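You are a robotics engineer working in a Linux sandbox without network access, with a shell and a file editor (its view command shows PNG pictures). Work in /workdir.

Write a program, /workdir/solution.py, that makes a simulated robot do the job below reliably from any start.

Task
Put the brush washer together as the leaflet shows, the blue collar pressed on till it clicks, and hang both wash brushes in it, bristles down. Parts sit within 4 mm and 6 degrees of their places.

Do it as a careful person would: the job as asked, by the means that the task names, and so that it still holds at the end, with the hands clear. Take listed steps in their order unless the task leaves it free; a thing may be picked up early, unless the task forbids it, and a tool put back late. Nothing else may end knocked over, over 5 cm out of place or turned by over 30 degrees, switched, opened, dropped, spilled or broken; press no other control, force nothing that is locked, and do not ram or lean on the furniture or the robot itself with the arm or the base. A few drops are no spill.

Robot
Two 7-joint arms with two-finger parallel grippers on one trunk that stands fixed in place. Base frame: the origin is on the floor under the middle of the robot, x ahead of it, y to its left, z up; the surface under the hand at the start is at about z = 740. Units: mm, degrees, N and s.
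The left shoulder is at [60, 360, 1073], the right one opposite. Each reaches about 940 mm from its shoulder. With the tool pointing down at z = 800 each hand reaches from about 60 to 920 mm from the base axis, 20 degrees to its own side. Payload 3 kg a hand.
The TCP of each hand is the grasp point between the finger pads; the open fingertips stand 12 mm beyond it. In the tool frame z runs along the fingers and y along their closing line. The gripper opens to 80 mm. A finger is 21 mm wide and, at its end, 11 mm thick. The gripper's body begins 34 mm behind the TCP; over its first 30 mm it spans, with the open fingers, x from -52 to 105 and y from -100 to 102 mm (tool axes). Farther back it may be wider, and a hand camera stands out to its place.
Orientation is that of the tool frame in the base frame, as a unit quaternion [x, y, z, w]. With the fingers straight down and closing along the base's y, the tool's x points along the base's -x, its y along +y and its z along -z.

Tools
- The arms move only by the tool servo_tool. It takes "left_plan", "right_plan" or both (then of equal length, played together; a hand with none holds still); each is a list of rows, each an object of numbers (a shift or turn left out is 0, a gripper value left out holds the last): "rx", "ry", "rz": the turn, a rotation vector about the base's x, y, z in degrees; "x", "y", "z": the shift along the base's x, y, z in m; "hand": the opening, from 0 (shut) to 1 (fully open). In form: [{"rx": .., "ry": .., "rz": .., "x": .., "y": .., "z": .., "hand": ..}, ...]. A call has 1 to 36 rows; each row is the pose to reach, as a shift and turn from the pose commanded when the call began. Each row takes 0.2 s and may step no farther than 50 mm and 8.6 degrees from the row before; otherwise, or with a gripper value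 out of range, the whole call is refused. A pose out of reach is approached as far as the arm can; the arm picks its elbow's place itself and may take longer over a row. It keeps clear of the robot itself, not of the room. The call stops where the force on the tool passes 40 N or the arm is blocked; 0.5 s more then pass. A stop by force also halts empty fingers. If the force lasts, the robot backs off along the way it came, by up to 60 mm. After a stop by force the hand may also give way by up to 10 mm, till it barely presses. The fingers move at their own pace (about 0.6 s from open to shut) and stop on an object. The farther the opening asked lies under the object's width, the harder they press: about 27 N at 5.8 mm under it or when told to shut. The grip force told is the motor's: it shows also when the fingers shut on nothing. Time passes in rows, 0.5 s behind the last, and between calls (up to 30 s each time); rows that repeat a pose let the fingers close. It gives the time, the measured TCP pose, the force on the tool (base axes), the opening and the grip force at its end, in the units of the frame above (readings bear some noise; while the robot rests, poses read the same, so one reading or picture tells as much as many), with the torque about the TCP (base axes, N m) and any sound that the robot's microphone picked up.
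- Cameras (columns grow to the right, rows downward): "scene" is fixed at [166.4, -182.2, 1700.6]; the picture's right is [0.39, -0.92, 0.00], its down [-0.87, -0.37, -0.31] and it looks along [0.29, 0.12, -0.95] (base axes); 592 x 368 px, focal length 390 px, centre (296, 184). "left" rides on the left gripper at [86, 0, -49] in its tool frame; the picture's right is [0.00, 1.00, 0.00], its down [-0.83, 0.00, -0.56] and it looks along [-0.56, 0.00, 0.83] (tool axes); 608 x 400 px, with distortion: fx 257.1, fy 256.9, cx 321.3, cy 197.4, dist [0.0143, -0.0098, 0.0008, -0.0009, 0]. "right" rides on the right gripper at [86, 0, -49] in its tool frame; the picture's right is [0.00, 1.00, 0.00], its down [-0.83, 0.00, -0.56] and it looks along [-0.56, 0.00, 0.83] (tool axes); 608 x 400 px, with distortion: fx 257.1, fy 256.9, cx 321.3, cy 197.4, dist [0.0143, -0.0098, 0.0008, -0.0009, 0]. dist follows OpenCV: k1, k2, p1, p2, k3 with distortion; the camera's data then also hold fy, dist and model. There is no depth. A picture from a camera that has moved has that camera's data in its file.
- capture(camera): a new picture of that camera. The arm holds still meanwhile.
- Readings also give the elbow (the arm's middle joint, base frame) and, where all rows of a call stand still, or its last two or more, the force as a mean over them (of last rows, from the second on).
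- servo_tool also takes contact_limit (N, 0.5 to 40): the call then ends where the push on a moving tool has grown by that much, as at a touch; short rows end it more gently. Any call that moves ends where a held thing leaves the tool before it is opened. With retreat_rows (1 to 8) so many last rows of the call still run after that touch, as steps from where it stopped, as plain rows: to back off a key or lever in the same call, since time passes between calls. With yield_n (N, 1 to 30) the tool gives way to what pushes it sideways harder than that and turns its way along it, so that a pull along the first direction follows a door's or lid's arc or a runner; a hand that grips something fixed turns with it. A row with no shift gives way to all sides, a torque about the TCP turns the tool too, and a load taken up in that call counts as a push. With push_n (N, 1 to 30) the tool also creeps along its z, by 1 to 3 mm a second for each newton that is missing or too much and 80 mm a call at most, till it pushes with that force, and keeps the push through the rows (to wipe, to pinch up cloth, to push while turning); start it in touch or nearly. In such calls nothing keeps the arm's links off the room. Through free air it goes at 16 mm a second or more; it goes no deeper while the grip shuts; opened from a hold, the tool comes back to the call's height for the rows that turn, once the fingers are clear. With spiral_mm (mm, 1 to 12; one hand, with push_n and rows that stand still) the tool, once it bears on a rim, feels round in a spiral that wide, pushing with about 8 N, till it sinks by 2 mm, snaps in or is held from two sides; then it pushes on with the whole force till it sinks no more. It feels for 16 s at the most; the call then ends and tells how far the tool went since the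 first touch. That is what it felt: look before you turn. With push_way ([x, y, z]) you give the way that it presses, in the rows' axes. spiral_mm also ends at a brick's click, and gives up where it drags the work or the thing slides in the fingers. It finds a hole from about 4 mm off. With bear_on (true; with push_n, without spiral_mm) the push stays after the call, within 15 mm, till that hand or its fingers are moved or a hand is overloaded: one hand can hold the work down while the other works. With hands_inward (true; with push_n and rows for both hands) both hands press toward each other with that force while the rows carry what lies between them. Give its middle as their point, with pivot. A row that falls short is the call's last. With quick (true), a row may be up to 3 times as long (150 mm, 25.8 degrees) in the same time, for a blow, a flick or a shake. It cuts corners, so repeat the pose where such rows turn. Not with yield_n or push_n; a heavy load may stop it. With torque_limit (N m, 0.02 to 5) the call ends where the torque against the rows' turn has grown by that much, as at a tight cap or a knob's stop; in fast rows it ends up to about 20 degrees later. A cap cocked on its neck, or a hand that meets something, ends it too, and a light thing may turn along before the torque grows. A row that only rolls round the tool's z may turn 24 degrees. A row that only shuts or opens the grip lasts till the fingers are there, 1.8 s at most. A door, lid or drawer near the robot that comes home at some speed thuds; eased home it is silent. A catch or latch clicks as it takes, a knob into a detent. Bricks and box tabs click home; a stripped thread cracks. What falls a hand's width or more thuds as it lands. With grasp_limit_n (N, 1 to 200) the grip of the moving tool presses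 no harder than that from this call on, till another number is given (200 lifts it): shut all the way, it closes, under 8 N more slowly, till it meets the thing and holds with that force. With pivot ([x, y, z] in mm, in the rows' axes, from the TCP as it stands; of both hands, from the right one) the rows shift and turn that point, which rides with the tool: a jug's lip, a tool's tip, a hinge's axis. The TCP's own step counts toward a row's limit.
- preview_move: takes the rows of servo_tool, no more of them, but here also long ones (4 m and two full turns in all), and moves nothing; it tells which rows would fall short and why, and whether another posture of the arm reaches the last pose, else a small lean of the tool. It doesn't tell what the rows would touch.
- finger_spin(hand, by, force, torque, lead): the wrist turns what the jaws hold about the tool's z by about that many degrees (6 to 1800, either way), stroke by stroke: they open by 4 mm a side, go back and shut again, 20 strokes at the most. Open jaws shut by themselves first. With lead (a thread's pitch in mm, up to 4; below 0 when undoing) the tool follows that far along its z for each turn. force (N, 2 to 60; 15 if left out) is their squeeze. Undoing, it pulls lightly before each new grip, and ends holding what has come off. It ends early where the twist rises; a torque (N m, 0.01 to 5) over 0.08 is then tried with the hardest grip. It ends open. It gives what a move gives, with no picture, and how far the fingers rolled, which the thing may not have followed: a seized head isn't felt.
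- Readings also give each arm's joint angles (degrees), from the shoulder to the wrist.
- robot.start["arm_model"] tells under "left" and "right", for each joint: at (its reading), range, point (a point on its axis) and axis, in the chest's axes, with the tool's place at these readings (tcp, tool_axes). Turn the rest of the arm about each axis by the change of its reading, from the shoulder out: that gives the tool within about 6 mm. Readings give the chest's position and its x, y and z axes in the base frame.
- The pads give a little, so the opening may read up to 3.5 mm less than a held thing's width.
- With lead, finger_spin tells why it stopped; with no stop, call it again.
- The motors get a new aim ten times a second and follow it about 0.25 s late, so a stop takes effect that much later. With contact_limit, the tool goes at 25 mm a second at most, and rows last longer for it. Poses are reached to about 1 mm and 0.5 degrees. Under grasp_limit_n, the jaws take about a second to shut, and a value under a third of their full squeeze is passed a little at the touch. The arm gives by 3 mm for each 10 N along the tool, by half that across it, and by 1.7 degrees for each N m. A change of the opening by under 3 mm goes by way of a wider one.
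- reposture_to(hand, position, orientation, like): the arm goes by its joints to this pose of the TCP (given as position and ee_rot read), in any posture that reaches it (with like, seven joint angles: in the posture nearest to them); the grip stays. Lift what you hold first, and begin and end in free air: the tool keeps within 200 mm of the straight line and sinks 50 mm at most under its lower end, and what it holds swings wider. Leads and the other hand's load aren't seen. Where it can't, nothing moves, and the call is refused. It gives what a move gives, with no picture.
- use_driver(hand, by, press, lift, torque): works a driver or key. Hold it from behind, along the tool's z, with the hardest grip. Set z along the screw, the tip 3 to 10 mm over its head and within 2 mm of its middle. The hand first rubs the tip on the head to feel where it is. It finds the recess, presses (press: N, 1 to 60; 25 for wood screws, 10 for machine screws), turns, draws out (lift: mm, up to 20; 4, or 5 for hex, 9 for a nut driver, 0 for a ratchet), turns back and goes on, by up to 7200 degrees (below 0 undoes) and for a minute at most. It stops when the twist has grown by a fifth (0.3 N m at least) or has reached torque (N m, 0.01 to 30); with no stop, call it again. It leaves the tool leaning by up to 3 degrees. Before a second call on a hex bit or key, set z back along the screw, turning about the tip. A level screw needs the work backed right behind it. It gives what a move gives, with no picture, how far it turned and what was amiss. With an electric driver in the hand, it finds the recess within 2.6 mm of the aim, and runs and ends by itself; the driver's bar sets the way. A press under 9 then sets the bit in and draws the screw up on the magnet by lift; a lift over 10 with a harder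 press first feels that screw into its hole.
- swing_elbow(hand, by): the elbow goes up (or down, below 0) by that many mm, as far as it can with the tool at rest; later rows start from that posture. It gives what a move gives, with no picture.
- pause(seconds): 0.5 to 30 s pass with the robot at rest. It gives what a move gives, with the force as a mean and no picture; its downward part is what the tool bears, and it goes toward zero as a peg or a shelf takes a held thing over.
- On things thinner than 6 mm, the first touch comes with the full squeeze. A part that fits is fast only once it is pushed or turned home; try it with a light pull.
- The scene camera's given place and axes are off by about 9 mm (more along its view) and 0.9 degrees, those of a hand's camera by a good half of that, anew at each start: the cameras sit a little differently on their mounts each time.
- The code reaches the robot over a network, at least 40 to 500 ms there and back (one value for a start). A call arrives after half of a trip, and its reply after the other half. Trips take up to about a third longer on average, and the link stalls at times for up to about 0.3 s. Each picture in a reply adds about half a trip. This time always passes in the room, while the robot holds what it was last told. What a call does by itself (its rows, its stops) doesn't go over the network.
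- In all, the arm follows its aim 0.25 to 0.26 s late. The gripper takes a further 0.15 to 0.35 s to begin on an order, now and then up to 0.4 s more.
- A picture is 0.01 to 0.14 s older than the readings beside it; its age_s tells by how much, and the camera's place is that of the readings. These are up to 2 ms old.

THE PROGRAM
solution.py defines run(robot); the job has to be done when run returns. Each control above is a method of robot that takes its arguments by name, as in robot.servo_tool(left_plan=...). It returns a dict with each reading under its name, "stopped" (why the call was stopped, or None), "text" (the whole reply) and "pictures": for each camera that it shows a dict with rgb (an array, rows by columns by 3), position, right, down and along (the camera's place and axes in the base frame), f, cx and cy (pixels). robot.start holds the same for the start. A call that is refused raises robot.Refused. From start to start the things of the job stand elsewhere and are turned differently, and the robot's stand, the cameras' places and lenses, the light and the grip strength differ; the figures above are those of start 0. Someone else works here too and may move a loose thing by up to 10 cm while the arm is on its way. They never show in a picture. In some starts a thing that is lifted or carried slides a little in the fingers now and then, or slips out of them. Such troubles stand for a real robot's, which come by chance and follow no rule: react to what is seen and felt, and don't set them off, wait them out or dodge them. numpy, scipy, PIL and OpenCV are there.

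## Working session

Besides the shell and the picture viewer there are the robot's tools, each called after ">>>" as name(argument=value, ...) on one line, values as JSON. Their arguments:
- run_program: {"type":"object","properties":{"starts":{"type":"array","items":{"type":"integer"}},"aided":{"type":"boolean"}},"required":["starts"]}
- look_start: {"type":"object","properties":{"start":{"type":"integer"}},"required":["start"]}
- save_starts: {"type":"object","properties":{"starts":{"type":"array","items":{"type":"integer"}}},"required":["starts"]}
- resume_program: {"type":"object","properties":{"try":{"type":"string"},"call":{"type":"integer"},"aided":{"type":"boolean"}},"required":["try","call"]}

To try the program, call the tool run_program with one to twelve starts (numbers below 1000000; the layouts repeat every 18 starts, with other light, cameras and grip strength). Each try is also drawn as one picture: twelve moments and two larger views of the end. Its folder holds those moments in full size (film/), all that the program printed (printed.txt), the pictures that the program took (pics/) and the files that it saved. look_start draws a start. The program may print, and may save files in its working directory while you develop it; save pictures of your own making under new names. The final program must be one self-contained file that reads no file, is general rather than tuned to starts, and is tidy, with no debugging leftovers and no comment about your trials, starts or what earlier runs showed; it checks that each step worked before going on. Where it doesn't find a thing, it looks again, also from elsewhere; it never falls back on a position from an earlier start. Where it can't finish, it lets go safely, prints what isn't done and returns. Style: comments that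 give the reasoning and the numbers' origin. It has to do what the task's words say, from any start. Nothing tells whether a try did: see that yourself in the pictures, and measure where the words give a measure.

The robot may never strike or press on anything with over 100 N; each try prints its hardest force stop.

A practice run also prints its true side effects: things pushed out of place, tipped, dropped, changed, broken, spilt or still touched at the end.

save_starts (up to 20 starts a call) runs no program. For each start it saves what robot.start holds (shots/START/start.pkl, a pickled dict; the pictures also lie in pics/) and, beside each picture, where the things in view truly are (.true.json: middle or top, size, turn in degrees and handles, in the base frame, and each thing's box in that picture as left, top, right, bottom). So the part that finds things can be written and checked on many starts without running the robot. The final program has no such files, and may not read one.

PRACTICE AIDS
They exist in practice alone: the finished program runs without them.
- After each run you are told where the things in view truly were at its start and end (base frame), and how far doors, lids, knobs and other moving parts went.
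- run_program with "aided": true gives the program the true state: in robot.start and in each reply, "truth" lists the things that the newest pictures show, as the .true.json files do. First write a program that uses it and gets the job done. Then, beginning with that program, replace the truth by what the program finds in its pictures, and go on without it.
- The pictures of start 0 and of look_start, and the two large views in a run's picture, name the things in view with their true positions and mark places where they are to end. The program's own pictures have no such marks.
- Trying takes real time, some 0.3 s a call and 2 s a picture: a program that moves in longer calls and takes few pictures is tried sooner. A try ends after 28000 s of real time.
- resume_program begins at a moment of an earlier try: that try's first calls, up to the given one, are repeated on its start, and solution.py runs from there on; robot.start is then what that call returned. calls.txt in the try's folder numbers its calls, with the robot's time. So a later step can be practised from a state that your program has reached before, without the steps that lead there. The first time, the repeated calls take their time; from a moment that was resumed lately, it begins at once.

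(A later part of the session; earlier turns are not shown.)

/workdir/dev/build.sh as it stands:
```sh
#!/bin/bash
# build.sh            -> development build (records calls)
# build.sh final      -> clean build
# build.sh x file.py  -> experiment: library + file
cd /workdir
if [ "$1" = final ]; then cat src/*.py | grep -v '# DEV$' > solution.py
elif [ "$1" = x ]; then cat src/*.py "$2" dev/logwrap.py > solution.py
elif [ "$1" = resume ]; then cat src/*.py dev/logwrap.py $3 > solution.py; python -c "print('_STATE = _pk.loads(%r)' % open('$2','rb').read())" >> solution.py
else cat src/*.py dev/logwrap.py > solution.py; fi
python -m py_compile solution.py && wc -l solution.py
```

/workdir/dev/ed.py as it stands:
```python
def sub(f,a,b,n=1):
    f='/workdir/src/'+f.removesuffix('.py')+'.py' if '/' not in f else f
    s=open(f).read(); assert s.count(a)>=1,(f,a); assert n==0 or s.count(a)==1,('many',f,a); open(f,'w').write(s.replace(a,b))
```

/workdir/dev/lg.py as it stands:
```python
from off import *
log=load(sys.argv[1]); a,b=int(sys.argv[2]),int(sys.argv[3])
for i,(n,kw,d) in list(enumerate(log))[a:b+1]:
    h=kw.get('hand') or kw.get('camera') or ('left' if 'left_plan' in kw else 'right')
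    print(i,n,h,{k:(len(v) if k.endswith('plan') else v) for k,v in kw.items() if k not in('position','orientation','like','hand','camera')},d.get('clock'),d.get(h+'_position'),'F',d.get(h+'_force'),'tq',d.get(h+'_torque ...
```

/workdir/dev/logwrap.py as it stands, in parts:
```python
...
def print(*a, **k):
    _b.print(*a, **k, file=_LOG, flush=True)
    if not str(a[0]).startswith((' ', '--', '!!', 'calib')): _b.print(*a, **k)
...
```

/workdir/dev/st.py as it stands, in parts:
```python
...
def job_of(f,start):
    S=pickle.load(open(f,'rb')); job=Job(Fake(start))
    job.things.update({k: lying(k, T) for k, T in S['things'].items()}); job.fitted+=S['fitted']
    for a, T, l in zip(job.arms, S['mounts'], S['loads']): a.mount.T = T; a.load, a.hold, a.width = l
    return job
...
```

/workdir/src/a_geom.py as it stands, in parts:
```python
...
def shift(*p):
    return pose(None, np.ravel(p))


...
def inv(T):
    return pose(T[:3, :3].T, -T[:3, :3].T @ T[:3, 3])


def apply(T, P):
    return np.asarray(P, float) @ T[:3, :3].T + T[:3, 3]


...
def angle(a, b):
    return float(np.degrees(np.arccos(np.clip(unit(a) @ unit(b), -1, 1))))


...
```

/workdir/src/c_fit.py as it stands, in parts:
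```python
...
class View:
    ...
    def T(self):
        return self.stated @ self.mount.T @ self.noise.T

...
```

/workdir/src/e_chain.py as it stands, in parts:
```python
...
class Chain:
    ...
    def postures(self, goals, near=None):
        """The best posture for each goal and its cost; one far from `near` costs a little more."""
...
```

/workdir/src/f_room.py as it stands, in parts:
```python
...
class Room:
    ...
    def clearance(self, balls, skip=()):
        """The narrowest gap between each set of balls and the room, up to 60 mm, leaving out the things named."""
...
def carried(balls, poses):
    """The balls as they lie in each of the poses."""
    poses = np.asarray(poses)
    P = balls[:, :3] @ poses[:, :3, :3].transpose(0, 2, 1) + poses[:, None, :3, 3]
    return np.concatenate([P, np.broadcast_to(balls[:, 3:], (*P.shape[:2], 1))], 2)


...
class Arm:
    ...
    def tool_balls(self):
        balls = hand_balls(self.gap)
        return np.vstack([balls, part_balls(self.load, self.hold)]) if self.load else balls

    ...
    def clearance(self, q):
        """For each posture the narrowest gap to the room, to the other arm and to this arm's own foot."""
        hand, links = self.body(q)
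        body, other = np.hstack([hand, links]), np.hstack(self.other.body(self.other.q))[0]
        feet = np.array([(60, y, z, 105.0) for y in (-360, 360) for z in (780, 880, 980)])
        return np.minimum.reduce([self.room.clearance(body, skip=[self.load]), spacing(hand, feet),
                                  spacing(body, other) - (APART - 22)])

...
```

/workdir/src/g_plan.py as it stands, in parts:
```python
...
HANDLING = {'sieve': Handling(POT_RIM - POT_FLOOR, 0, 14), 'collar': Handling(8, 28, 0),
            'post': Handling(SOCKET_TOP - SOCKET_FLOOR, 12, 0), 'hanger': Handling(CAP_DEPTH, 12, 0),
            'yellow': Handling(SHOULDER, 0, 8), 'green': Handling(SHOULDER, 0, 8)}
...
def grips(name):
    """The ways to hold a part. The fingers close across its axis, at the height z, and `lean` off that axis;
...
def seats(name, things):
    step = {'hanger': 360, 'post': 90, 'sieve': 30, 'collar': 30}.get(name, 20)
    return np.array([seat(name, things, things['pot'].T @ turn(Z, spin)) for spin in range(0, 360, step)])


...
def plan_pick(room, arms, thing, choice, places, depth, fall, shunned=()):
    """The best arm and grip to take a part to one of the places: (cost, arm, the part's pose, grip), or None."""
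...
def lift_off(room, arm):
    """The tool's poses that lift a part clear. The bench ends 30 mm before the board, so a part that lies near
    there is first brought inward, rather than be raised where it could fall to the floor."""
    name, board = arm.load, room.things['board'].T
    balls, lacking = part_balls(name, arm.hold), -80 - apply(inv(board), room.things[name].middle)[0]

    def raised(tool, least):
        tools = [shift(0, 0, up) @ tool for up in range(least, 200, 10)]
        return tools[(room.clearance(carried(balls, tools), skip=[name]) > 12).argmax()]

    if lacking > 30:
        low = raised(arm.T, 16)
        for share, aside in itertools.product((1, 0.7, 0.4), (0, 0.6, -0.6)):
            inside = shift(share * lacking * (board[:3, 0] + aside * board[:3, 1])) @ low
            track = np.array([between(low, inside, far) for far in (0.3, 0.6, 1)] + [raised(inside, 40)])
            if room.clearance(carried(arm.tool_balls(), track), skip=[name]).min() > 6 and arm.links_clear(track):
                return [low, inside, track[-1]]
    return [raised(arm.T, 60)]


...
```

```bash
cd /workdir/dev; OMP_NUM_THREADS=1 python lg.py 041_start143 24 38 | cut -c1-260; sed -n 24,38p ../runs/041_start143/calls.txt | tr '\n' ';'; cat off.py; cat st.py; cat t45.py; cat t46.py
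```

```text
24 63.6 s capture;25 99.4 s servo_tool;26 99.8 s capture;27 103.5 s servo_tool;28 103.9 s capture;29 106.3 s servo_tool;30 110.1 s servo_tool;31 115.0 s servo_tool;32 117.4 s servo_tool;33 120.1 s servo_tool;34 122.4 s servo_tool;35 128.3 s servo_tool;36 128.8 s capture;37 129.4 s capture;38 132.8 s servo_tool;import pickle,sys,time,glob,json
for f in sorted(glob.glob('/workdir/src/*.py')): exec(compile(open(f).read(),f,'exec'))
np.set_printoptions(suppress=True,linewidth=170,precision=2)
def draw(views,things,out='/workdir/dev/v.png',zoom=2,cols=3,crop=True,mask=False,maxw=1500):
    ims=[]
    for v in views:
        im=v.rgb[:,:,::-1].copy()
        if mask: im[v.open==0]//=2
        im=cv2.resize(im,None,fx=zoom,fy=zoom,interpolation=cv2.INTER_CUBIC); al=[]
        for t in things:
            _,p,n=v.outline(t,things); al.append(p)
            for u in p: cv2.circle(im,tuple(int(round(a)) for a in (u+0.5)*zoom-0.5),1 if zoom>1.5 else 0,(0,255,0) if t.name!='green' else (255,0,255),-1)
        al=np.vstack(al) if al else []
        if crop and len(al):
            lo=np.maximum(al.min(0)*zoom-25,0).astype(int); hi=(al.max(0)*zoom+25).astype(int); im=im[lo[1]:hi[1],lo[0]:hi[0]]
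        ims.append(im[::-1,::-1])
    H=max(i.shape[0] for i in ims); W=max(i.shape[1] for i in ims)
    ims=[cv2.copyMakeBorder(i,0,H-i.shape[0],0,W-i.shape[1],0) for i in ims]
    while len(ims)%cols: ims.append(np.zeros_like(ims[0]))
    im=np.vstack([np.hstack(ims[i:i+cols]) for i in range(0,len(ims),cols)]); s=min(1,maxw/max(im.shape))
    cv2.imwrite(out,cv2.resize(im,None,fx=s,fy=s,interpolation=cv2.INTER_AREA))
def load(folder):
    log=pickle.load(open(folder+'/calls.pkl','rb'))
    for n,kw,d in log:
        for p in (d.get('pictures') or {}).values(): p['rgb']=cv2.imdecode(p['rgb'],1)
    return log
def views_of(log):
    M={h:Unknown(np.eye(4),(5,5,5,.7,.7,.7)) for h in('left','right')}; V=[]; truth={}
    for n,kw,d in log:
        for t in d.get('truth') or []: truth.setdefault(t['name'],t)
        if 'left_position' in d: st=d
        if n=='capture':
            h=kw['camera']; V.append(View(d['pictures'][h],h,M[h],{k:pose(Rotation.from_quat(st[k+'_ee_rot']).as_matrix(),st[k+'_position']) for k in M},{k:st[k+'_finger_gap'] for k in M}))
    return V,M,truth
NAMES=dict(pot='washer pot',sieve='scrub sieve',post='square post',hanger='brush hanger',green='green wash brush',yellow='yellow wash brush',collar='splash collar',board='brush washer board',leaflet='brush washer leaflet')
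def tell(t,truth,sc=0):
    k=truth.get(NAMES[t.name]) if t else None
    if t is None: print('   none'); return
    m=t.middle
    print('  %-8s score %.2f at %s yaw %.0f tilt %.1f'%(t.name,sc,m.round(1),bearing(t.T[:3,0]),angle(t.T[:3,2],Z)), '' if not k else '| off %s truth yaw %s tilt %s'%((m-k['centre']).round(1),k['yaw'],k.get('tilt')))
_extra=lambda a:''
from off import *
from fake import Fake
def job_of(f,start):
    S=pickle.load(open(f,'rb')); job=Job(Fake(start))
    job.things.update({k: lying(k, T) for k, T in S['things'].items()}); job.fitted+=S['fitted']
    for a, T, l in zip(job.arms, S['mounts'], S['loads']): a.mount.T = T; a.load, a.hold, a.width = l
    return job
def view_at(log,job,i):
    st=next(log[k][2] for k in range(i,-1,-1) if 'left_position' in log[k][2]); h=log[i][1]['camera']
    for a in job.arms: a.read(st)
    return View(log[i][2]['pictures'][h],h,job.arms[h=='right'].mount,{a.hand:a.T for a in job.arms},{a.hand:a.gap for a in job.arms})
# dry run of the low carry
from st import *
import off
for run in sys.argv[1:]:
  for name in ('sieve','collar'):
    f=sorted(glob.glob(f'../runs/{run}/state_*.pkl'),key=lambda f:int(f.split('_')[-1][:-4]))[1]
    job=job_of(f,int(run.split('start')[1])%18); th=job.things[name]; H=HANDLING[name]; B=inv(job.things['board'].T)
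    if name=='collar': job.things['sieve'].T=seat('sieve',job.things,np.eye(4)); job.fitted.append('sieve')
    p=plan_pick(job.room,job.arms,th,grips(name),seats(name,job.things),H.depth,H.fall)
    _,arm,lie,g=p; th.T=lie; arm.make_room(); arm.T=lie@g.tool; arm.q=arm.chain.postures([arm.T])[0][0]
    arm.robot.d.update({arm.hand+'_position':arm.T[:3,3],arm.hand+'_ee_rot':Rotation.from_matrix(arm.T[:3,:3]).as_quat(),arm.hand+'_joint angles':arm.q,arm.hand+'_finger_gap':g.width})
    arm.load,arm.hold,arm.width,arm.gap=name,g.hold,g.width,g.width
    P=[]; play=arm.play
    def rec(poses,*a,**k):
        poses=list(poses); P.extend(apply(B@T@arm.hold,(0,0,0)) for T in poses); return play(poses,*a,**k)
    arm.play=rec
    for T in lift_off(job.room,arm): arm.line(T)
    t=time.time(); ways,tight=landings(job.room,name,arm.hold,arm.width,seats(name,job.things),H.depth,H.fall); h=job.height(arm)
    job.draw_near(arm,ways[:,0],tight); st=P[-1]; arm.go(ways,tight,margin=6); P=np.array(P); d=np.linalg.norm(np.diff(P,axis=0),axis=1)
    print(run[4:],name,'h %.0f'%h,'from',P[0][:2].round(),'stage',st.round(),'to',P[-1].round(),'path %.0f high %.0f top %.0f'%(d.sum(),d[P[1:,2]>70].sum(),P[:,2].max()),'%.1fs'%(time.time()-t),flush=True)
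# large measured slides, and whether the next look took them back
import glob,re,sys,numpy as np
for pat in sys.argv[1:]:
  for f in sorted(glob.glob(f'../runs/{pat}_start*/log.txt')):
    H=[]; prev=''
    for l in open(f):
        if m:=re.match(r'   held (\w+) score (\S+) pot \S+ slid \[(.*?)\] off \[(.*?)\] \[(.*?)\]',l):
            H.append((m[1],float(m[2]),np.array(m[3].split(),float),prev,m[5].split()[:2],float(m[4].split()[2])))
        prev=l.split()[0] if l.strip() else ''
    out=[]
    for a,b in zip(H,H[1:]+[None]):
        s=a[2]
        if np.hypot(s[0],s[2])>4 or abs(s[4])>4:
            back=b is not None and b[0]==a[0] and np.linalg.norm((s+b[2])[[0,2,4]])<0.5*np.linalg.norm(s[[0,2,4]])
            out.append('%s@%s h%.0f %.2f%s (%.0f,%.0f,%.0f°)%s'%(a[0][:4],a[3][:5],a[5],a[1],a[4],s[0],s[2],s[4],' BACK' if back else ''))
    if out: print(f.split('/')[2].replace('_start',':'),' | '.join(out[:3]).replace("'",''),'...' *(len(out)>3))Traceback (most recent call last):
  File "/workdir/dev/lg.py", line 2, in <module>
    log=load(sys.argv[1]); a,b=int(sys.argv[2]),int(sys.argv[3])
  File "/workdir/dev/off.py", line 23, in load
    log=pickle.load(open(folder+'/calls.pkl','rb'))
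                    ~~~~^^^^^^^^^^^^^^^^^^^^^^^^^^
FileNotFoundError: [Errno 2] No such file or directory: '041_start143/calls.pkl'
```

```bash
cd /workdir; python - <<'E'
from PIL import Image
W=Image.new('RGB',(1216,800))
for i,f in enumerate(['036_right','038_right','047_left']):
    W.paste(Image.open(f'runs/040_start143/pics/{f}.png').convert('RGB').rotate(180),(608*(i%2),400*(i//2)))
W.paste(Image.open('runs/040_start143/film/03_108s.png').convert('RGB').resize((608,378)),(608,400))
W.save('dev/v.png')
E
```

```text
(no output)
```

View /workdir/dev/v.png

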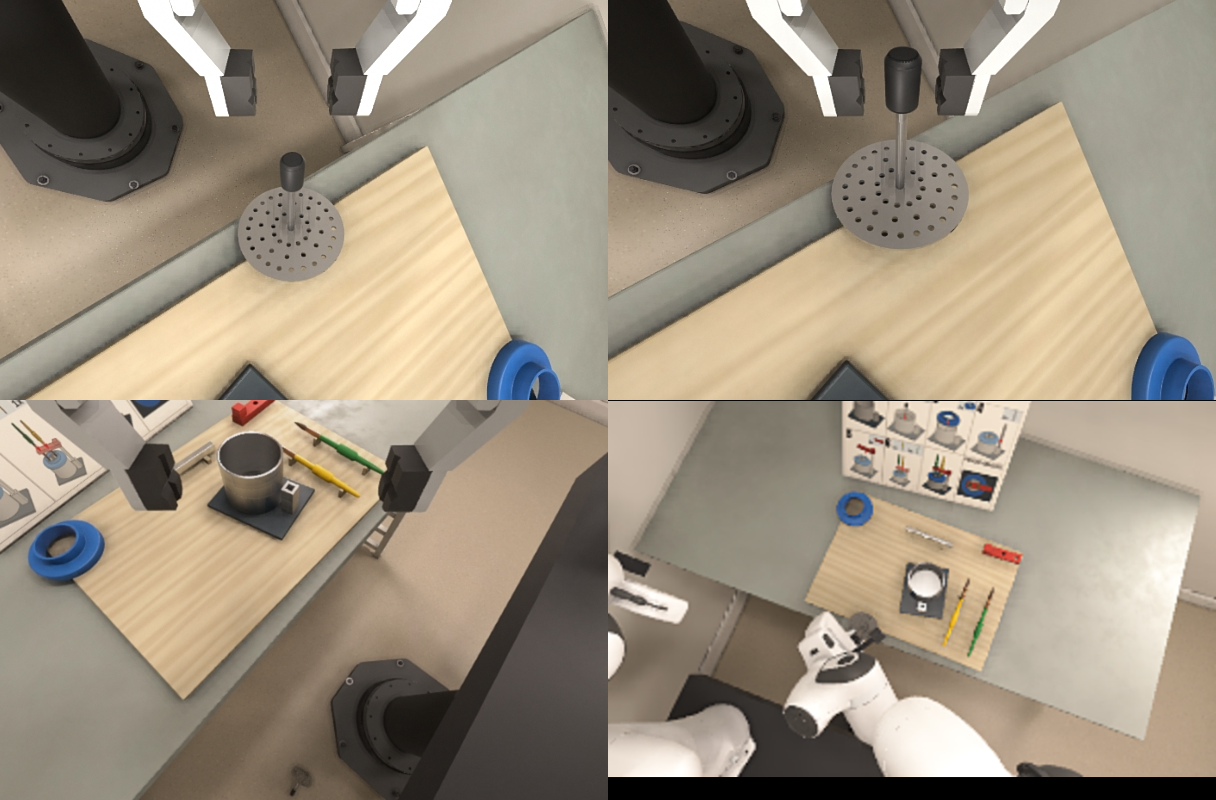

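```bash
cd /workdir/dev; OMP_NUM_THREADS=1 python lg.py ../runs/041_start143 24 38 | cut -c1-260; head -30 ../runs/041_start143/log.txt | cut -c1-200
```

```text
24 capture right {} None None F None tq None gap None  
25 servo_tool right {'right_plan': 23} 99.4 [353.0, 131.5, 851.3] F [-0.1, 0.5, 0.3] tq [-0.01, -0.03, -0.04] gap 28.8  
26 capture right {} None None F None tq None gap None  
27 servo_tool right {'right_plan': 7, 'contact_limit': 6} 103.5 [384.8, 130.7, 810.8] F [-0.1, -0.3, 0.0] tq [0.01, -0.02, -0.02] gap 28.8  
28 capture right {} None None F None tq None gap None  
29 servo_tool right {'right_plan': 4} 106.3 [384.7, 130.7, 810.9] F [0.2, -0.6, 1.1] tq [0.06, -0.03, 0.02] gap 12.0  
30 servo_tool right {'right_plan': 7, 'contact_limit': 10} 110.1 [385.3, 131.0, 872.3] F [0.4, 0.0, -0.6] tq [0.0, 0.0, 0.03] gap 12.0  
31 servo_tool right {'right_plan': 14} 115.0 [572.5, 141.5, 882.5] F [0.0, 0.1, -0.8] tq [0.01, -0.01, 0.03] gap 12.0  
32 servo_tool right {'right_plan': 7} 117.4 [574.7, 142.2, 943.1] F [-0.2, 0.6, -1.1] tq [0.03, -0.02, -0.03] gap 12.0  
33 servo_tool right {'right_plan': 9} 120.1 [571.9, 22.5, 944.2] F [0.0, 0.1, -1.1] tq [0.03, -0.02, -0.01] gap 12.0  
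34 servo_tool right {'right_plan': 4} 122.4 [574.2, 21.0, 942.6] F [0.7, -0.1, -0.7] tq [0.01, 0.03, 0.01] gap 12.0  
35 servo_tool left {'left_plan': 12} 128.3 [503.0, 194.9, 937.2] F [0.0, -0.2, 0.1] tq [-0.01, 0.0, -0.02] gap 80.0  
36 capture right {} None None F None tq None gap None  
37 capture left {} None None F None tq None gap None  
38 servo_tool right {'right_plan': 6, 'contact_limit': 6} 132.8 [573.4, 21.9, 909.9] F [-0.2, 0.0, -0.1] tq [-0.01, -0.01, -0.03] gap 12.0  
-- call 0 clock 0.0 cpu 1 []
      follow left [ 59.  12. -20. 134. -16.  23.  54.] [ 30.  11.   8. 134. -27.  25.  62.] (1.9641602687661468, 0.12202707551765753) False
      follow right [ 84.  19. -41. 130.   2.  24.  44.] [ 33.  14.   9. 129. -28.  28.  65.] (0.9947354139943708, 0.23113400470850323) False
calibrated 0.67 [array([-2.24, -2.38, -4.42, -0.1 , -0.1 , -0.25]), array([ 2.  , -0.88, -4.11,  0.08,  0.14,  0.33])] [573.46  22.26 751.19] [590.34  54.47 750.05]
   spot collar 0.81 (array([707.34, 270.59, 762.36]), array([0., 0., 1.]))
   spot hanger 0.89 (array([ 723.51, -135.41,  756.93]), array([-0.01, -0.  ,  1.  ]))
   spot yellow 0.78 (array([521.48, -74.31, 765.43]), array([-1.  ,  0.02, -0.  ]))
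   spot green 0.78 (array([ 519.92, -139.52,  765.16]), array([-1.  ,  0.02,  0.  ]))
   spot sieve 0.72 (array([422.48, 131.62, 759.18]), array([-0.6 , -0.01,  0.8 ]))
   spot post 0.72 (array([700.08,  57.68, 764.02]), array([ 0.03,  1.  , -0.01]))
-- call 24 clock 40.3 cpu 67 []
   plan sieve right cost 2.4 grip at [ 0.  0. 77.] along [ 0.  0. -1.] x [-1.  0.  0.]
   there sieve 0.78 moved 1.0 [ 0.14 -0.9  -0.08 -0.06 -0.28  0.06]
   there sieve 0.80 moved 0.3 [-0.14  0.01  0.09  0.01 -0.08  0.01]
   gap 12.0 miss [ 0.24  0.88  0.95 -0.23 -0.04  0.  ] [-0.3   0.16  0.11]
   watcher [-141.76  241.05  111.84] jaw [-0.95  0.31  0.  ] [ 31.    1.7 -22.3 142.3  64.5  51.6 -73.9]
   held sieve score 0.79 pot 0.76 slid [-0.99 -0.73 -1.07  0.07  0.36  0.  ] off [ -0.39  -1.78 104.93  -0.07   0.4    0.  ] [0.77 0.81 0.75 0.75]
-- call 37 clock 128.3 cpu 77 []
   held sieve score 0.68 pot 0.74 slid [ 0.26  0.15  0.9   0.02 -0.1   0.01] off [-0.06 -0.44 71.34 -0.1   0.3   0.  ] [0.8  0.59 0.71 0.75]
   hover h 68.3 off [ 0.56  1.48 -0.    0.21 -0.06  0.  ] F [ 0.09 -0.07 -0.69] tq [ 0.03  0.03 -0.01] gap 12.0 {}
   lowered h 0.8 off [ 0.85 -0.84 -0.   -0.06 -0.43 -0.  ] F [ 0.4  1.1 -0.2] tq [-0.01 -0.02  0.03] gap 12.0 {'stopped in row 6 (right hand)': "the force on the tool changed by as much as was asked; 
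   in place sieve 0.71
   seated sieve [-0.9   0.62  0.74] tilt 0.3
-- call 46 clock 128.3 cpu 78 ['sieve']
   plan collar left cost 2.4 grip at [ 0.  0. 25.] along [ 0.  0. -1.] x [-1.  0.  0.]
   there collar 0.80 moved 1.1 [ 0.35 -0.12  0.79  0.1   0.29 -0.  ]
   there collar 0.81 moved 0.4 [-0.18  0.02  0.24  0.06 -0.03  0.  ]
   gap 58.2 miss [-0.18 -0.22  0.69  0.26  0.14 -0.2 ] [ 0.15  0.08 -0.07]
      follow left [ 50.  26. -18. 112.  11.  43. -82.] [ 26.  25.   7. 113.  -5.  43. -72.] (1.3986164599417221, 0.08213267958235546) False
   watcher [ 138.49 -239.95  110.93] jaw [ 0.95 -0.31 -0.  ] [   7.6   30.6    5.9   95.6   31.5   68.1 -122.4]
```

```bash
cd /workdir/dev; cat > t50.py <<'E'
# which way does lift_off take, for parts near the bench's edge
from st import *
for d in sorted(sum((glob.glob(f'../runs/{p}_start*') for p in sys.argv[1:]),[])):
    f=sorted(glob.glob(f'{d}/state_*.pkl'),key=lambda f:int(f.split('_')[-1][:-4]))[1]
    n=int(d.split('start')[1]); job=job_of(f,n%18); B=inv(job.things['board'].T)
    for name in ('sieve','collar','hanger'):
        if name not in job.things: continue
        th=job.things[name]; H=HANDLING[name]; x=apply(B,th.middle)[0]
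        if x>-110 or name=='hanger': continue
        p=plan_pick(job.room,job.arms,th,grips(name),seats(name,job.things),H.depth,H.fall)
        if not p: print(n,name,'no plan'); continue
        _,arm,lie,g=p; th.T=lie; arm.T=lie@g.tool; arm.q=arm.chain.postures([arm.T])[0][0]
        arm.load,arm.hold,arm.width,arm.gap=name,g.hold,g.width,g.width
        t=time.time(); w=lift_off(job.room,arm)
        print(n,'L%d'%(n%18),name,'x %.0f tilt %.0f'%(x,angle(th.T[:3,2],Z)),[(T[:3,3]-arm.T[:3,3]).round().astype(int).tolist() for T in w],'%.1fs'%(time.time()-t),flush=True)
        if n==143:
            print('   clearance inward at 16 up:',job.room.clearance(carried(arm.tool_balls(),[shift(a,0,16)@arm.T for a in (0,25,50,100)]),skip=[name]))
        arm.load=None
E
OMP_NUM_THREADS=1 python t50.py 041 038 037 2>&1 | tail -30
```

```text
   plan sieve left cost 3.4 grip at [ 0.  0. 77.] along [-0.34  0.   -0.94] x [-0.94  0.    0.34]
103 L13 sieve x -153 tilt 14 [[0, 0, 26], [73, 2, 26], [73, 2, 66]] 0.1s
   plan sieve right cost 2.4 grip at [ 0.  0. 77.] along [ 0.  0. -1.] x [-1.  0.  0.]
107 L17 sieve x -170 tilt 37 [[0, 0, 60]] 0.1s
   plan sieve left cost 2.5 grip at [ 0.  0. 77.] along [-0.34  0.   -0.94] x [-0.94  0.    0.34]
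111 L3 sieve x -155 tilt 16 [[0, 0, 26], [75, -1, 26], [75, -1, 66]] 0.1s
   plan sieve left cost 2.4 grip at [ 0.  0. 77.] along [-0.34  0.   -0.94] x [-0.94  0.    0.34]
112 L4 sieve x -158 tilt 15 [[0, 0, 26], [78, -3, 26], [78, -3, 66]] 0.0s
   plan sieve left cost 3.3 grip at [ 0.  0. 77.] along [-0.34  0.   -0.94] x [-0.94  0.    0.34]
113 L5 sieve x -166 tilt 16 [[0, 0, 26], [86, 0, 26], [86, 0, 66]] 0.0s
   plan sieve right cost 2.4 grip at [ 0.  0. 77.] along [ 0.  0. -1.] x [ 1. -0.  0.]
116 L8 sieve x -173 tilt 16 [[0, 0, 26], [93, 2, 26], [93, 2, 66]] 0.0s
   plan sieve left cost 2.0 grip at [ 0.  0. 77.] along [-0.34  0.   -0.94] x [-0.94  0.    0.34]
117 L9 sieve x -137 tilt 0 [[0, 0, 16], [57, -1, 16], [57, -1, 56]] 0.1s
   plan sieve right cost 1.8 grip at [ 0.  0. 77.] along [ 0.  0. -1.] x [ 1. -0.  0.]
119 L11 sieve x -151 tilt 15 [[0, 0, 26], [71, -2, 26], [71, -2, 66]] 0.0s
   plan sieve left cost 3.4 grip at [ 0.  0. 77.] along [-0.34  0.   -0.94] x [-0.94  0.    0.34]
121 L13 sieve x -154 tilt 14 [[0, 0, 26], [74, 2, 26], [74, 2, 66]] 0.0s
   plan sieve right cost 2.4 grip at [ 0.  0. 77.] along [ 0.  0. -1.] x [-1.  0.  0.]
125 L17 sieve x -170 tilt 37 [[0, 0, 60]] 0.1s
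   plan sieve right cost 2.4 grip at [ 0.  0. 77.] along [ 0.  0. -1.] x [-1.  0.  0.]
143 L17 sieve x -170 tilt 37 [[0, 0, 60]] 0.1s
   clearance inward at 16 up: [ 6.3  -4.16 -4.99 -4.96]
```

```bash
cd /workdir/dev; PYTHONPATH=. python - <<'E'
from ed import sub
sub('/workdir/src/g_plan.py','''        low = raised(arm.T, 16)
        for share, aside in itertools.product((1, 0.7, 0.4), (0, 0.6, -0.6)):
            inside = shift(share * lacking * (board[:3, 0] + aside * board[:3, 1])) @ low
''','''        # It goes as low as it can; one that leans off the board has to clear that step too.
        for share, up, aside in itertools.product((1, 0.7, 0.4), range(12, 45, 4), (0, 0.6, -0.6)):
            low = shift(0, 0, up) @ arm.T
            inside = shift(share * lacking * (board[:3, 0] + aside * board[:3, 1])) @ low
''')
sub('/workdir/src/g_plan.py','''for far in (0.3, 0.6, 1)] + [raised(inside, 40)])''','''for far in (0, 0.3, 0.6, 1)] + [raised(inside, 40)])''')
E
grep -n -A24 "^def lift_off" ../src/g_plan.py; OMP_NUM_THREADS=1 python t50.py 041 038 037 036 2>&1 | grep -v plan
```

```text
187:def lift_off(room, arm):
188-    """The tool's poses that lift a part clear. The bench ends 30 mm before the board, so a part that lies near
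189-    there is first brought inward, rather than be raised where it could fall to the floor."""
190-    name, board = arm.load, room.things['board'].T
191-    balls, lacking = part_balls(name, arm.hold), -80 - apply(inv(board), room.things[name].middle)[0]
192-
193-    def raised(tool, least):
194-        tools = [shift(0, 0, up) @ tool for up in range(least, 200, 10)]
195-        return tools[(room.clearance(carried(balls, tools), skip=[name]) > 12).argmax()]
196-
197-    if lacking > 30:
198-        # It goes as low as it can; one that leans off the board has to clear that step too.
199-        for share, up, aside in itertools.product((1, 0.7, 0.4), range(12, 45, 4), (0, 0.6, -0.6)):
200-            low = shift(0, 0, up) @ arm.T
201-            inside = shift(share * lacking * (board[:3, 0] + aside * board[:3, 1])) @ low
202-            track = np.array([between(low, inside, far) for far in (0, 0.3, 0.6, 1)] + [raised(inside, 40)])
203-            if room.clearance(carried(arm.tool_balls(), track), skip=[name]).min() > 6 and arm.links_clear(track):
204-                return [low, inside, track[-1]]
205-    return [raised(arm.T, 60)]
206-
207-
208-def free_spots(room, thing, tool=None, count=16):
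209-    """Poses in which a part could be laid down on the board, where there is the most room round it."""
210-    name, board = thing.name, room.things['board'].T
211-    others = np.vstack([apply(other.T, SKIN[other.name]) for other in room.parts([name])])
101 L11 sieve x -151 tilt 15 [[0, 0, 20], [71, -2, 20], [71, -2, 60]] 0.1s
93 L3 sieve x -155 tilt 16 [[0, 0, 20], [75, -1, 20], [75, -1, 60]] 0.1s
94 L4 sieve x -158 tilt 15 [[0, 0, 20], [78, -3, 20], [78, -3, 60]] 0.1s
95 L5 sieve x -166 tilt 16 [[0, 0, 20], [86, 52, 20], [86, 52, 60]] 0.1s
98 L8 sieve x -173 tilt 16 [[0, 0, 24], [93, 2, 24], [93, 2, 64]] 0.2s
99 L9 sieve x -137 tilt 0 [[0, 0, 12], [57, -1, 12], [57, -1, 52]] 0.1s
103 L13 sieve x -153 tilt 14 [[0, 0, 20], [73, 2, 20], [73, 2, 60]] 0.1s
107 L17 sieve x -170 tilt 37 [[0, 0, 28], [90, -2, 28], [90, -2, 68]] 0.2s
111 L3 sieve x -155 tilt 16 [[0, 0, 20], [75, -1, 20], [75, -1, 60]] 0.1s
112 L4 sieve x -158 tilt 15 [[0, 0, 20], [78, -3, 20], [78, -3, 60]] 0.1s
113 L5 sieve x -166 tilt 16 [[0, 0, 20], [86, 52, 20], [86, 52, 60]] 0.1s
116 L8 sieve x -173 tilt 16 [[0, 0, 24], [93, 2, 24], [93, 2, 64]] 0.2s
117 L9 sieve x -137 tilt 0 [[0, 0, 12], [57, -1, 12], [57, -1, 52]] 0.0s
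119 L11 sieve x -151 tilt 15 [[0, 0, 20], [71, -2, 20], [71, -2, 60]] 0.1s
121 L13 sieve x -154 tilt 14 [[0, 0, 20], [74, 2, 20], [74, 2, 60]] 0.1s
125 L17 sieve x -170 tilt 37 [[0, 0, 28], [90, -2, 28], [90, -2, 68]] 0.2s
143 L17 sieve x -170 tilt 37 [[0, 0, 28], [90, -2, 28], [90, -2, 68]] 0.2s
   clearance inward at 16 up: [ 6.3  -4.16 -4.99 -4.96]
```

```bash
cd /workdir; dev/build.sh final; awk 'length>120' solution.py | wc -l; grep -c -E "_checkpoint|_extra|_restore|_tb\b|DEV" solution.py; diff dev/final_1.py solution.py; cp solution.py dev/final_2.py
```

```text
2056 solution.py
0
0
1344,1345c1344,1346
<         low = raised(arm.T, 16)
<         for share, aside in itertools.product((1, 0.7, 0.4), (0, 0.6, -0.6)):
---
>         # It goes as low as it can; one that leans off the board has to clear that step too.
>         for share, up, aside in itertools.product((1, 0.7, 0.4), range(12, 45, 4), (0, 0.6, -0.6)):
>             low = shift(0, 0, up) @ arm.T
1347c1348
<             track = np.array([between(low, inside, far) for far in (0.3, 0.6, 1)] + [raised(inside, 40)])
---
>             track = np.array([between(low, inside, far) for far in (0, 0.3, 0.6, 1)] + [raised(inside, 40)])
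```

>>> run_program(starts=[144,145,146,147,148,149,150,151,152,153,154,155])

```text
start 144: the program ran to its end; ended at 468 s after 179 calls; force stops 0; side effects: none; picture: runs/042_start144/film.png
truly, at the start (base frame, mm): washer pot middle [480.0, -82.0, 789.0], turned 158.0 degrees; scrub sieve middle [403.0, 193.0, 783.0], turned -23.0 degrees; square post middle [595.0, -62.0, 764.0], turned 101.0 degrees; brush hanger middle [627.0, -254.0, 764.0], turned -46.0 degrees; green wash brush middle [435.0, -262.0, 765.0], turned -90.0 degrees; yellow wash brush middle [435.0, -197.0, 765.0], turned -90.0 degrees; splash collar middle [566.0, 155.0, 763.0], turned -107.0 degrees; brush washer board middle [485.0, -66.0, 753.0], turned -90.0 degrees
truly, at the end (base frame, mm): washer pot middle [480.0, -83.0, 789.0], turned 158.0 degrees; scrub sieve middle [490.0, -88.0, 805.0], turned -18.0 degrees; square post middle [434.0, -65.0, 831.0], turned -112.0 degrees; brush hanger middle [472.0, -80.0, 886.0], turned 158.0 degrees; green wash brush middle [507.0, -95.0, 878.0], turned -94.0 degrees; yellow wash brush middle [476.0, -81.0, 879.0], turned -37.0 degrees; splash collar middle [490.0, -87.0, 832.0], turned -109.0 degrees
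The brush washer is put together, with both brushes in it.

start 145: the program ran to its end; ended at 462 s after 182 calls; force stops 0; side effects: none; picture: runs/042_start145/film.png
truly, at the start (base frame, mm): washer pot middle [659.0, 124.0, 789.0], turned 92.0 degrees; scrub sieve middle [612.0, 327.0, 789.0], turned 94.0 degrees; square post middle [765.0, 95.0, 764.0], turned -94.0 degrees; brush hanger middle [539.0, 13.0, 764.0], turned 168.0 degrees; green wash brush middle [606.0, -106.0, 765.0], turned -90.0 degrees; yellow wash brush middle [606.0, -41.0, 765.0], turned -90.0 degrees; splash collar middle [794.0, 318.0, 761.0], turned -34.0 degrees; brush washer board middle [655.0, 90.0, 753.0], turned -90.0 degrees
truly, at the end (base frame, mm): washer pot middle [658.0, 124.0, 789.0], turned 92.0 degrees; scrub sieve middle [660.0, 113.0, 805.0], turned 46.0 degrees; square post middle [657.0, 173.0, 831.0], turned 2.0 degrees; brush hanger middle [658.0, 132.0, 886.0], turned 92.0 degrees; green wash brush middle [660.0, 96.0, 878.0], turned 170.0 degrees; yellow wash brush middle [658.0, 129.0, 879.0], turned 150.0 degrees; splash collar middle [659.0, 113.0, 832.0], turned -67.0 degrees
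sieve: the sieve has slipped out of the fingers
The brush washer is put together, with both brushes in it.

start 146: the program ran to its end; ended at 528 s after 217 calls; force stops 0; side effects: none; picture: runs/042_start146/film.png
truly, at the start (base frame, mm): washer pot middle [435.0, -13.0, 789.0], turned -30.0 degrees; scrub sieve middle [479.0, 200.0, 793.0], turned 123.0 degrees; square post middle [660.0, 4.0, 764.0], turned -13.0 degrees; brush hanger middle [504.0, -287.0, 759.0], turned -73.0 degrees; green wash brush middle [504.0, -199.0, 765.0], turned -89.0 degrees; yellow wash brush middle [503.0, -134.0, 765.0], turned -89.0 degrees; splash collar middle [642.0, 255.0, 761.0], turned 132.0 degrees; brush washer leaflet middle [870.0, 83.0, 873.0], turned -99.0 degrees; brush washer board middle [550.0, -2.0, 753.0], turned -89.0 degrees
truly, at the end (base frame, mm): washer pot middle [435.0, -13.0, 789.0], turned -30.0 degrees; scrub sieve middle [425.0, -6.0, 805.0], turned 71.0 degrees; square post middle [478.0, -37.0, 831.0], turned 150.0 degrees; brush hanger middle [442.0, -17.0, 886.0], turned -30.0 degrees; green wash brush middle [409.0, 1.0, 878.0], turned 2.0 degrees; yellow wash brush middle [439.0, -15.0, 879.0], turned -35.0 degrees; splash collar middle [425.0, -7.0, 832.0], turned 102.0 degrees
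The brush washer is put together, with both brushes in it.

start 147: the program ran to its end; ended at 462 s after 189 calls; force stops 0; side effects: none; picture: runs/042_start147/film.png
truly, at the start (base frame, mm): washer pot middle [657.0, 104.0, 789.0], turned 98.0 degrees; scrub sieve middle [493.0, 206.0, 789.0], turned -163.0 degrees; square post middle [764.0, 121.0, 764.0], turned 101.0 degrees; brush hanger middle [605.0, -189.0, 753.0], turned -28.0 degrees; green wash brush middle [601.0, -78.0, 765.0], turned -91.0 degrees; yellow wash brush middle [603.0, -13.0, 765.0], turned -91.0 degrees; splash collar middle [788.0, 361.0, 760.0], turned -77.0 degrees; brush washer board middle [654.0, 117.0, 753.0], turned -91.0 degrees
truly, at the end (base frame, mm): washer pot middle [657.0, 104.0, 789.0], turned 98.0 degrees; scrub sieve middle [660.0, 92.0, 805.0], turned 74.0 degrees; square post middle [650.0, 152.0, 831.0], turned -82.0 degrees; brush hanger middle [656.0, 112.0, 886.0], turned 98.0 degrees; green wash brush middle [661.0, 74.0, 878.0], turned 175.0 degrees; yellow wash brush middle [657.0, 108.0, 879.0], turned 173.0 degrees; splash collar middle [659.0, 92.0, 832.0], turned -97.0 degrees
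The brush washer is put together, with both brushes in it.

start 148: the program ran to its end; ended at 589 s after 208 calls; force stops 0; side effects: none; picture: runs/042_start148/film.png
truly, at the start (base frame, mm): washer pot middle [474.0, 87.0, 789.0], turned -17.0 degrees; scrub sieve middle [440.0, 278.0, 789.0], turned -33.0 degrees; square post middle [706.0, 83.0, 764.0], turned -6.0 degrees; brush hanger middle [723.0, -56.0, 764.0], turned 138.0 degrees; green wash brush middle [538.0, -110.0, 765.0], turned -93.0 degrees; yellow wash brush middle [541.0, -45.0, 765.0], turned -93.0 degrees; splash collar middle [701.0, 303.0, 763.0], turned -156.0 degrees; brush washer board middle [596.0, 83.0, 753.0], turned -93.0 degrees
truly, at the end (base frame, mm): washer pot middle [474.0, 87.0, 789.0], turned -17.0 degrees; scrub sieve middle [463.0, 90.0, 805.0], turned -72.0 degrees; brush hanger middle [482.0, 85.0, 886.0], turned -17.0 degrees; green wash brush middle [446.0, 96.0, 878.0], turned 31.0 degrees; yellow wash brush middle [479.0, 86.0, 879.0], turned -31.0 degrees; splash collar middle [463.0, 90.0, 832.0], turned 163.0 degrees
truly, parts that move: teal mailer right front ear turns from 90 (shut) to 0 (open) degrees: -0 at the start, -0 to -0 on the way, -0 at the end; teal mailer front wall turns from 90 (shut) to 0 (open) degrees: 0 at the start, 0 to 0 on the way, 0 at the end
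The brush washer is put together, with both brushes in it.

start 149: the program ran to its end; ended at 475 s after 206 calls; force stops 0; side effects: none; picture: runs/042_start149/film.png
truly, at the start (base frame, mm): washer pot middle [521.0, 91.0, 789.0], turned -66.0 degrees; scrub sieve middle [419.0, 306.0, 785.0], turned -149.0 degrees; square post middle [702.0, 83.0, 764.0], turned -10.0 degrees; brush hanger middle [793.0, 26.0, 753.0], turned -86.0 degrees; green wash brush middle [541.0, -117.0, 765.0], turned -90.0 degrees; yellow wash brush middle [542.0, -52.0, 765.0], turned -90.0 degrees; splash collar middle [703.0, 332.0, 761.0], turned 65.0 degrees; brush washer board middle [592.0, 78.0, 753.0], turned -90.0 degrees
truly, at the end (base frame, mm): washer pot middle [521.0, 91.0, 789.0], turned -66.0 degrees; scrub sieve middle [517.0, 100.0, 805.0], turned -168.0 degrees; square post middle [541.0, 46.0, 831.0], turned 114.0 degrees; brush hanger middle [525.0, 83.0, 886.0], turned -66.0 degrees; green wash brush middle [510.0, 117.0, 878.0], turned -88.0 degrees; yellow wash brush middle [524.0, 87.0, 879.0], turned -7.0 degrees; splash collar middle [517.0, 101.0, 832.0], turned 20.0 degrees
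The brush washer is put together, with both brushes in it.

start 150: the program ran to its end; ended at 479 s after 205 calls; force stops 0; side effects: none; picture: runs/042_start150/film.png
truly, at the start (base frame, mm): washer pot middle [561.0, 22.0, 789.0], turned 12.0 degrees; scrub sieve middle [569.0, 201.0, 793.0], turned 66.0 degrees; square post middle [765.0, -5.0, 764.0], turned -19.0 degrees; brush hanger middle [578.0, -301.0, 753.0], turned 48.0 degrees; green wash brush middle [606.0, -206.0, 765.0], turned -90.0 degrees; yellow wash brush middle [606.0, -141.0, 765.0], turned -90.0 degrees; splash collar middle [783.0, 214.0, 762.0], turned 104.0 degrees; brush washer board middle [655.0, -10.0, 753.0], turned -90.0 degrees
truly, at the end (base frame, mm): washer pot middle [561.0, 22.0, 789.0], turned 12.0 degrees; scrub sieve middle [550.0, 20.0, 805.0], turned 2.0 degrees; square post middle [609.0, 32.0, 831.0], turned 102.0 degrees; brush hanger middle [569.0, 24.0, 886.0], turned 12.0 degrees; green wash brush middle [532.0, 16.0, 878.0], turned -30.0 degrees; yellow wash brush middle [566.0, 22.0, 879.0], turned -32.0 degrees; splash collar middle [550.0, 20.0, 832.0], turned 31.0 degrees
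sieve: the sieve has slipped out of the fingers
The brush washer is put together, with both brushes in it.

start 151: the program ran to its end; ended at 621 s after 215 calls; force stops 0; side effects: none; picture: runs/042_start151/film.png
truly, at the start (base frame, mm): washer pot middle [419.0, 100.0, 789.0], turned -166.0 degrees; scrub sieve middle [463.0, 384.0, 785.0], turned 133.0 degrees; square post middle [656.0, 134.0, 764.0], turned 7.0 degrees; brush hanger middle [722.0, -59.0, 753.0], turned -92.0 degrees; green wash brush middle [494.0, -65.0, 765.0], turned -91.0 degrees; yellow wash brush middle [495.0, 0.0, 765.0], turned -91.0 degrees; splash collar middle [590.0, 346.0, 763.0], turned -113.0 degrees; brush washer board middle [546.0, 130.0, 753.0], turned -91.0 degrees
truly, at the end (base frame, mm): washer pot middle [419.0, 100.0, 789.0], turned -166.0 degrees; scrub sieve middle [431.0, 103.0, 805.0], turned 27.0 degrees; square post middle [372.0, 88.0, 831.0], turned 104.0 degrees; brush hanger middle [412.0, 98.0, 886.0], turned -166.0 degrees; green wash brush middle [448.0, 106.0, 878.0], turned -130.0 degrees; yellow wash brush middle [415.0, 98.0, 879.0], turned 27.0 degrees; splash collar middle [431.0, 103.0, 832.0], turned -148.0 degrees
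The brush washer is put together, with both brushes in it.

start 152: the program ran to its end; ended at 476 s after 198 calls; force stops 0; side effects: none; picture: runs/042_start152/film.png
truly, at the start (base frame, mm): washer pot middle [501.0, 44.0, 789.0], turned -75.0 degrees; scrub sieve middle [326.0, -33.0, 785.0], turned -16.0 degrees; square post middle [615.0, 30.0, 764.0], turned -65.0 degrees; brush hanger middle [678.0, 89.0, 762.0], turned 127.0 degrees; green wash brush middle [460.0, -175.0, 765.0], turned -89.0 degrees; yellow wash brush middle [459.0, -110.0, 765.0], turned -89.0 degrees; splash collar middle [425.0, 246.0, 763.0], turned -127.0 degrees; brush washer board middle [505.0, 22.0, 753.0], turned -89.0 degrees; brush washer leaflet middle [851.0, 80.0, 873.0], turned -91.0 degrees
truly, at the end (base frame, mm): washer pot middle [501.0, 44.0, 789.0], turned -75.0 degrees; scrub sieve middle [499.0, 56.0, 805.0], turned -25.0 degrees; square post middle [513.0, -3.0, 831.0], turned 105.0 degrees; brush hanger middle [503.0, 37.0, 886.0], turned -75.0 degrees; green wash brush middle [493.0, 72.0, 878.0], turned -9.0 degrees; yellow wash brush middle [502.0, 39.0, 879.0], turned -29.0 degrees; splash collar middle [498.0, 56.0, 832.0], turned -126.0 degrees
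The brush washer is put together, with both brushes in it.

start 153: the program ran to its end; ended at 699 s after 235 calls; force stops 0; side effects: none; picture: runs/042_start153/film.png
truly, at the start (base frame, mm): washer pot middle [463.0, 98.0, 789.0], turned -101.0 degrees; scrub sieve middle [417.0, 266.0, 793.0], turned 145.0 degrees; square post middle [662.0, 68.0, 764.0], turned -20.0 degrees; brush hanger middle [597.0, 83.0, 764.0], turned 43.0 degrees; green wash brush middle [500.0, -131.0, 765.0], turned -91.0 degrees; yellow wash brush middle [501.0, -66.0, 765.0], turned -91.0 degrees; splash collar middle [621.0, 309.0, 763.0], turned 50.0 degrees; brush washer board middle [552.0, 64.0, 753.0], turned -91.0 degrees; brush washer leaflet middle [871.0, 30.0, 873.0], turned -84.0 degrees
truly, at the end (base frame, mm): washer pot middle [463.0, 98.0, 789.0], turned -101.0 degrees; scrub sieve middle [464.0, 109.0, 805.0], turned -98.0 degrees; square post middle [454.0, 50.0, 831.0], turned 79.0 degrees; brush hanger middle [461.0, 90.0, 886.0], turned -101.0 degrees; green wash brush middle [468.0, 126.0, 878.0], turned -67.0 degrees; yellow wash brush middle [462.0, 93.0, 879.0], turned -53.0 degrees; splash collar middle [465.0, 109.0, 832.0], turned 29.0 degrees
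sieve: the sieve has slipped out of the fingers
sieve: the sieve has slipped out of the fingers
sieve: the sieve is not where it was
The brush washer is put together, with both brushes in it.

start 154: the program ran to its end; ended at 522 s after 197 calls; force stops 0; side effects: none; picture: runs/042_start154/film.png
truly, at the start (base frame, mm): washer pot middle [573.0, 64.0, 789.0], turned -7.0 degrees; scrub sieve middle [533.0, 221.0, 793.0], turned 135.0 degrees; square post middle [701.0, 33.0, 764.0], turned -48.0 degrees; brush hanger middle [735.0, -98.0, 764.0], turned -134.0 degrees; green wash brush middle [549.0, -173.0, 765.0], turned -88.0 degrees; yellow wash brush middle [546.0, -108.0, 765.0], turned -88.0 degrees; splash collar middle [693.0, 225.0, 763.0], turned 18.0 degrees; brush washer board middle [591.0, 24.0, 753.0], turned -88.0 degrees; brush washer leaflet middle [942.0, 9.0, 873.0], turned -90.0 degrees
truly, at the end (base frame, mm): washer pot middle [573.0, 64.0, 789.0], turned -7.0 degrees; scrub sieve middle [563.0, 65.0, 805.0], turned 103.0 degrees; square post middle [621.0, 58.0, 831.0], turned 83.0 degrees; brush hanger middle [581.0, 63.0, 886.0], turned -7.0 degrees; green wash brush middle [544.0, 67.0, 878.0], turned 123.0 degrees; yellow wash brush middle [577.0, 63.0, 879.0], turned -40.0 degrees; splash collar middle [561.0, 65.0, 832.0], turned 8.0 degrees
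The brush washer is put together, with both brushes in it.

start 155: the program ran to its end; ended at 543 s after 214 calls; force stops 0; side effects: none; picture: runs/042_start155/film.png
truly, at the start (base frame, mm): washer pot middle [570.0, -42.0, 789.0], turned 85.0 degrees; scrub sieve middle [400.0, 134.0, 789.0], turned -42.0 degrees; square post middle [663.0, -6.0, 764.0], turned 120.0 degrees; brush hanger middle [661.0, -262.0, 762.0], turned -36.0 degrees; green wash brush middle [497.0, -201.0, 765.0], turned -92.0 degrees; yellow wash brush middle [499.0, -136.0, 765.0], turned -92.0 degrees; splash collar middle [677.0, 240.0, 761.0], turned -25.0 degrees; brush washer board middle [553.0, -7.0, 753.0], turned -92.0 degrees; brush washer leaflet middle [880.0, -2.0, 873.0], turned -84.0 degrees
truly, at the end (base frame, mm): washer pot middle [569.0, -43.0, 789.0], turned 85.0 degrees; scrub sieve middle [567.0, -54.0, 805.0], turned -40.0 degrees; square post middle [574.0, 6.0, 831.0], turned -95.0 degrees; brush hanger middle [570.0, -35.0, 886.0], turned 85.0 degrees; green wash brush middle [567.0, -72.0, 878.0], turned -180.0 degrees; yellow wash brush middle [569.0, -39.0, 879.0], turned -171.0 degrees; splash collar middle [568.0, -54.0, 832.0], turned -59.0 degrees
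The brush washer is put together, with both brushes in it.
```

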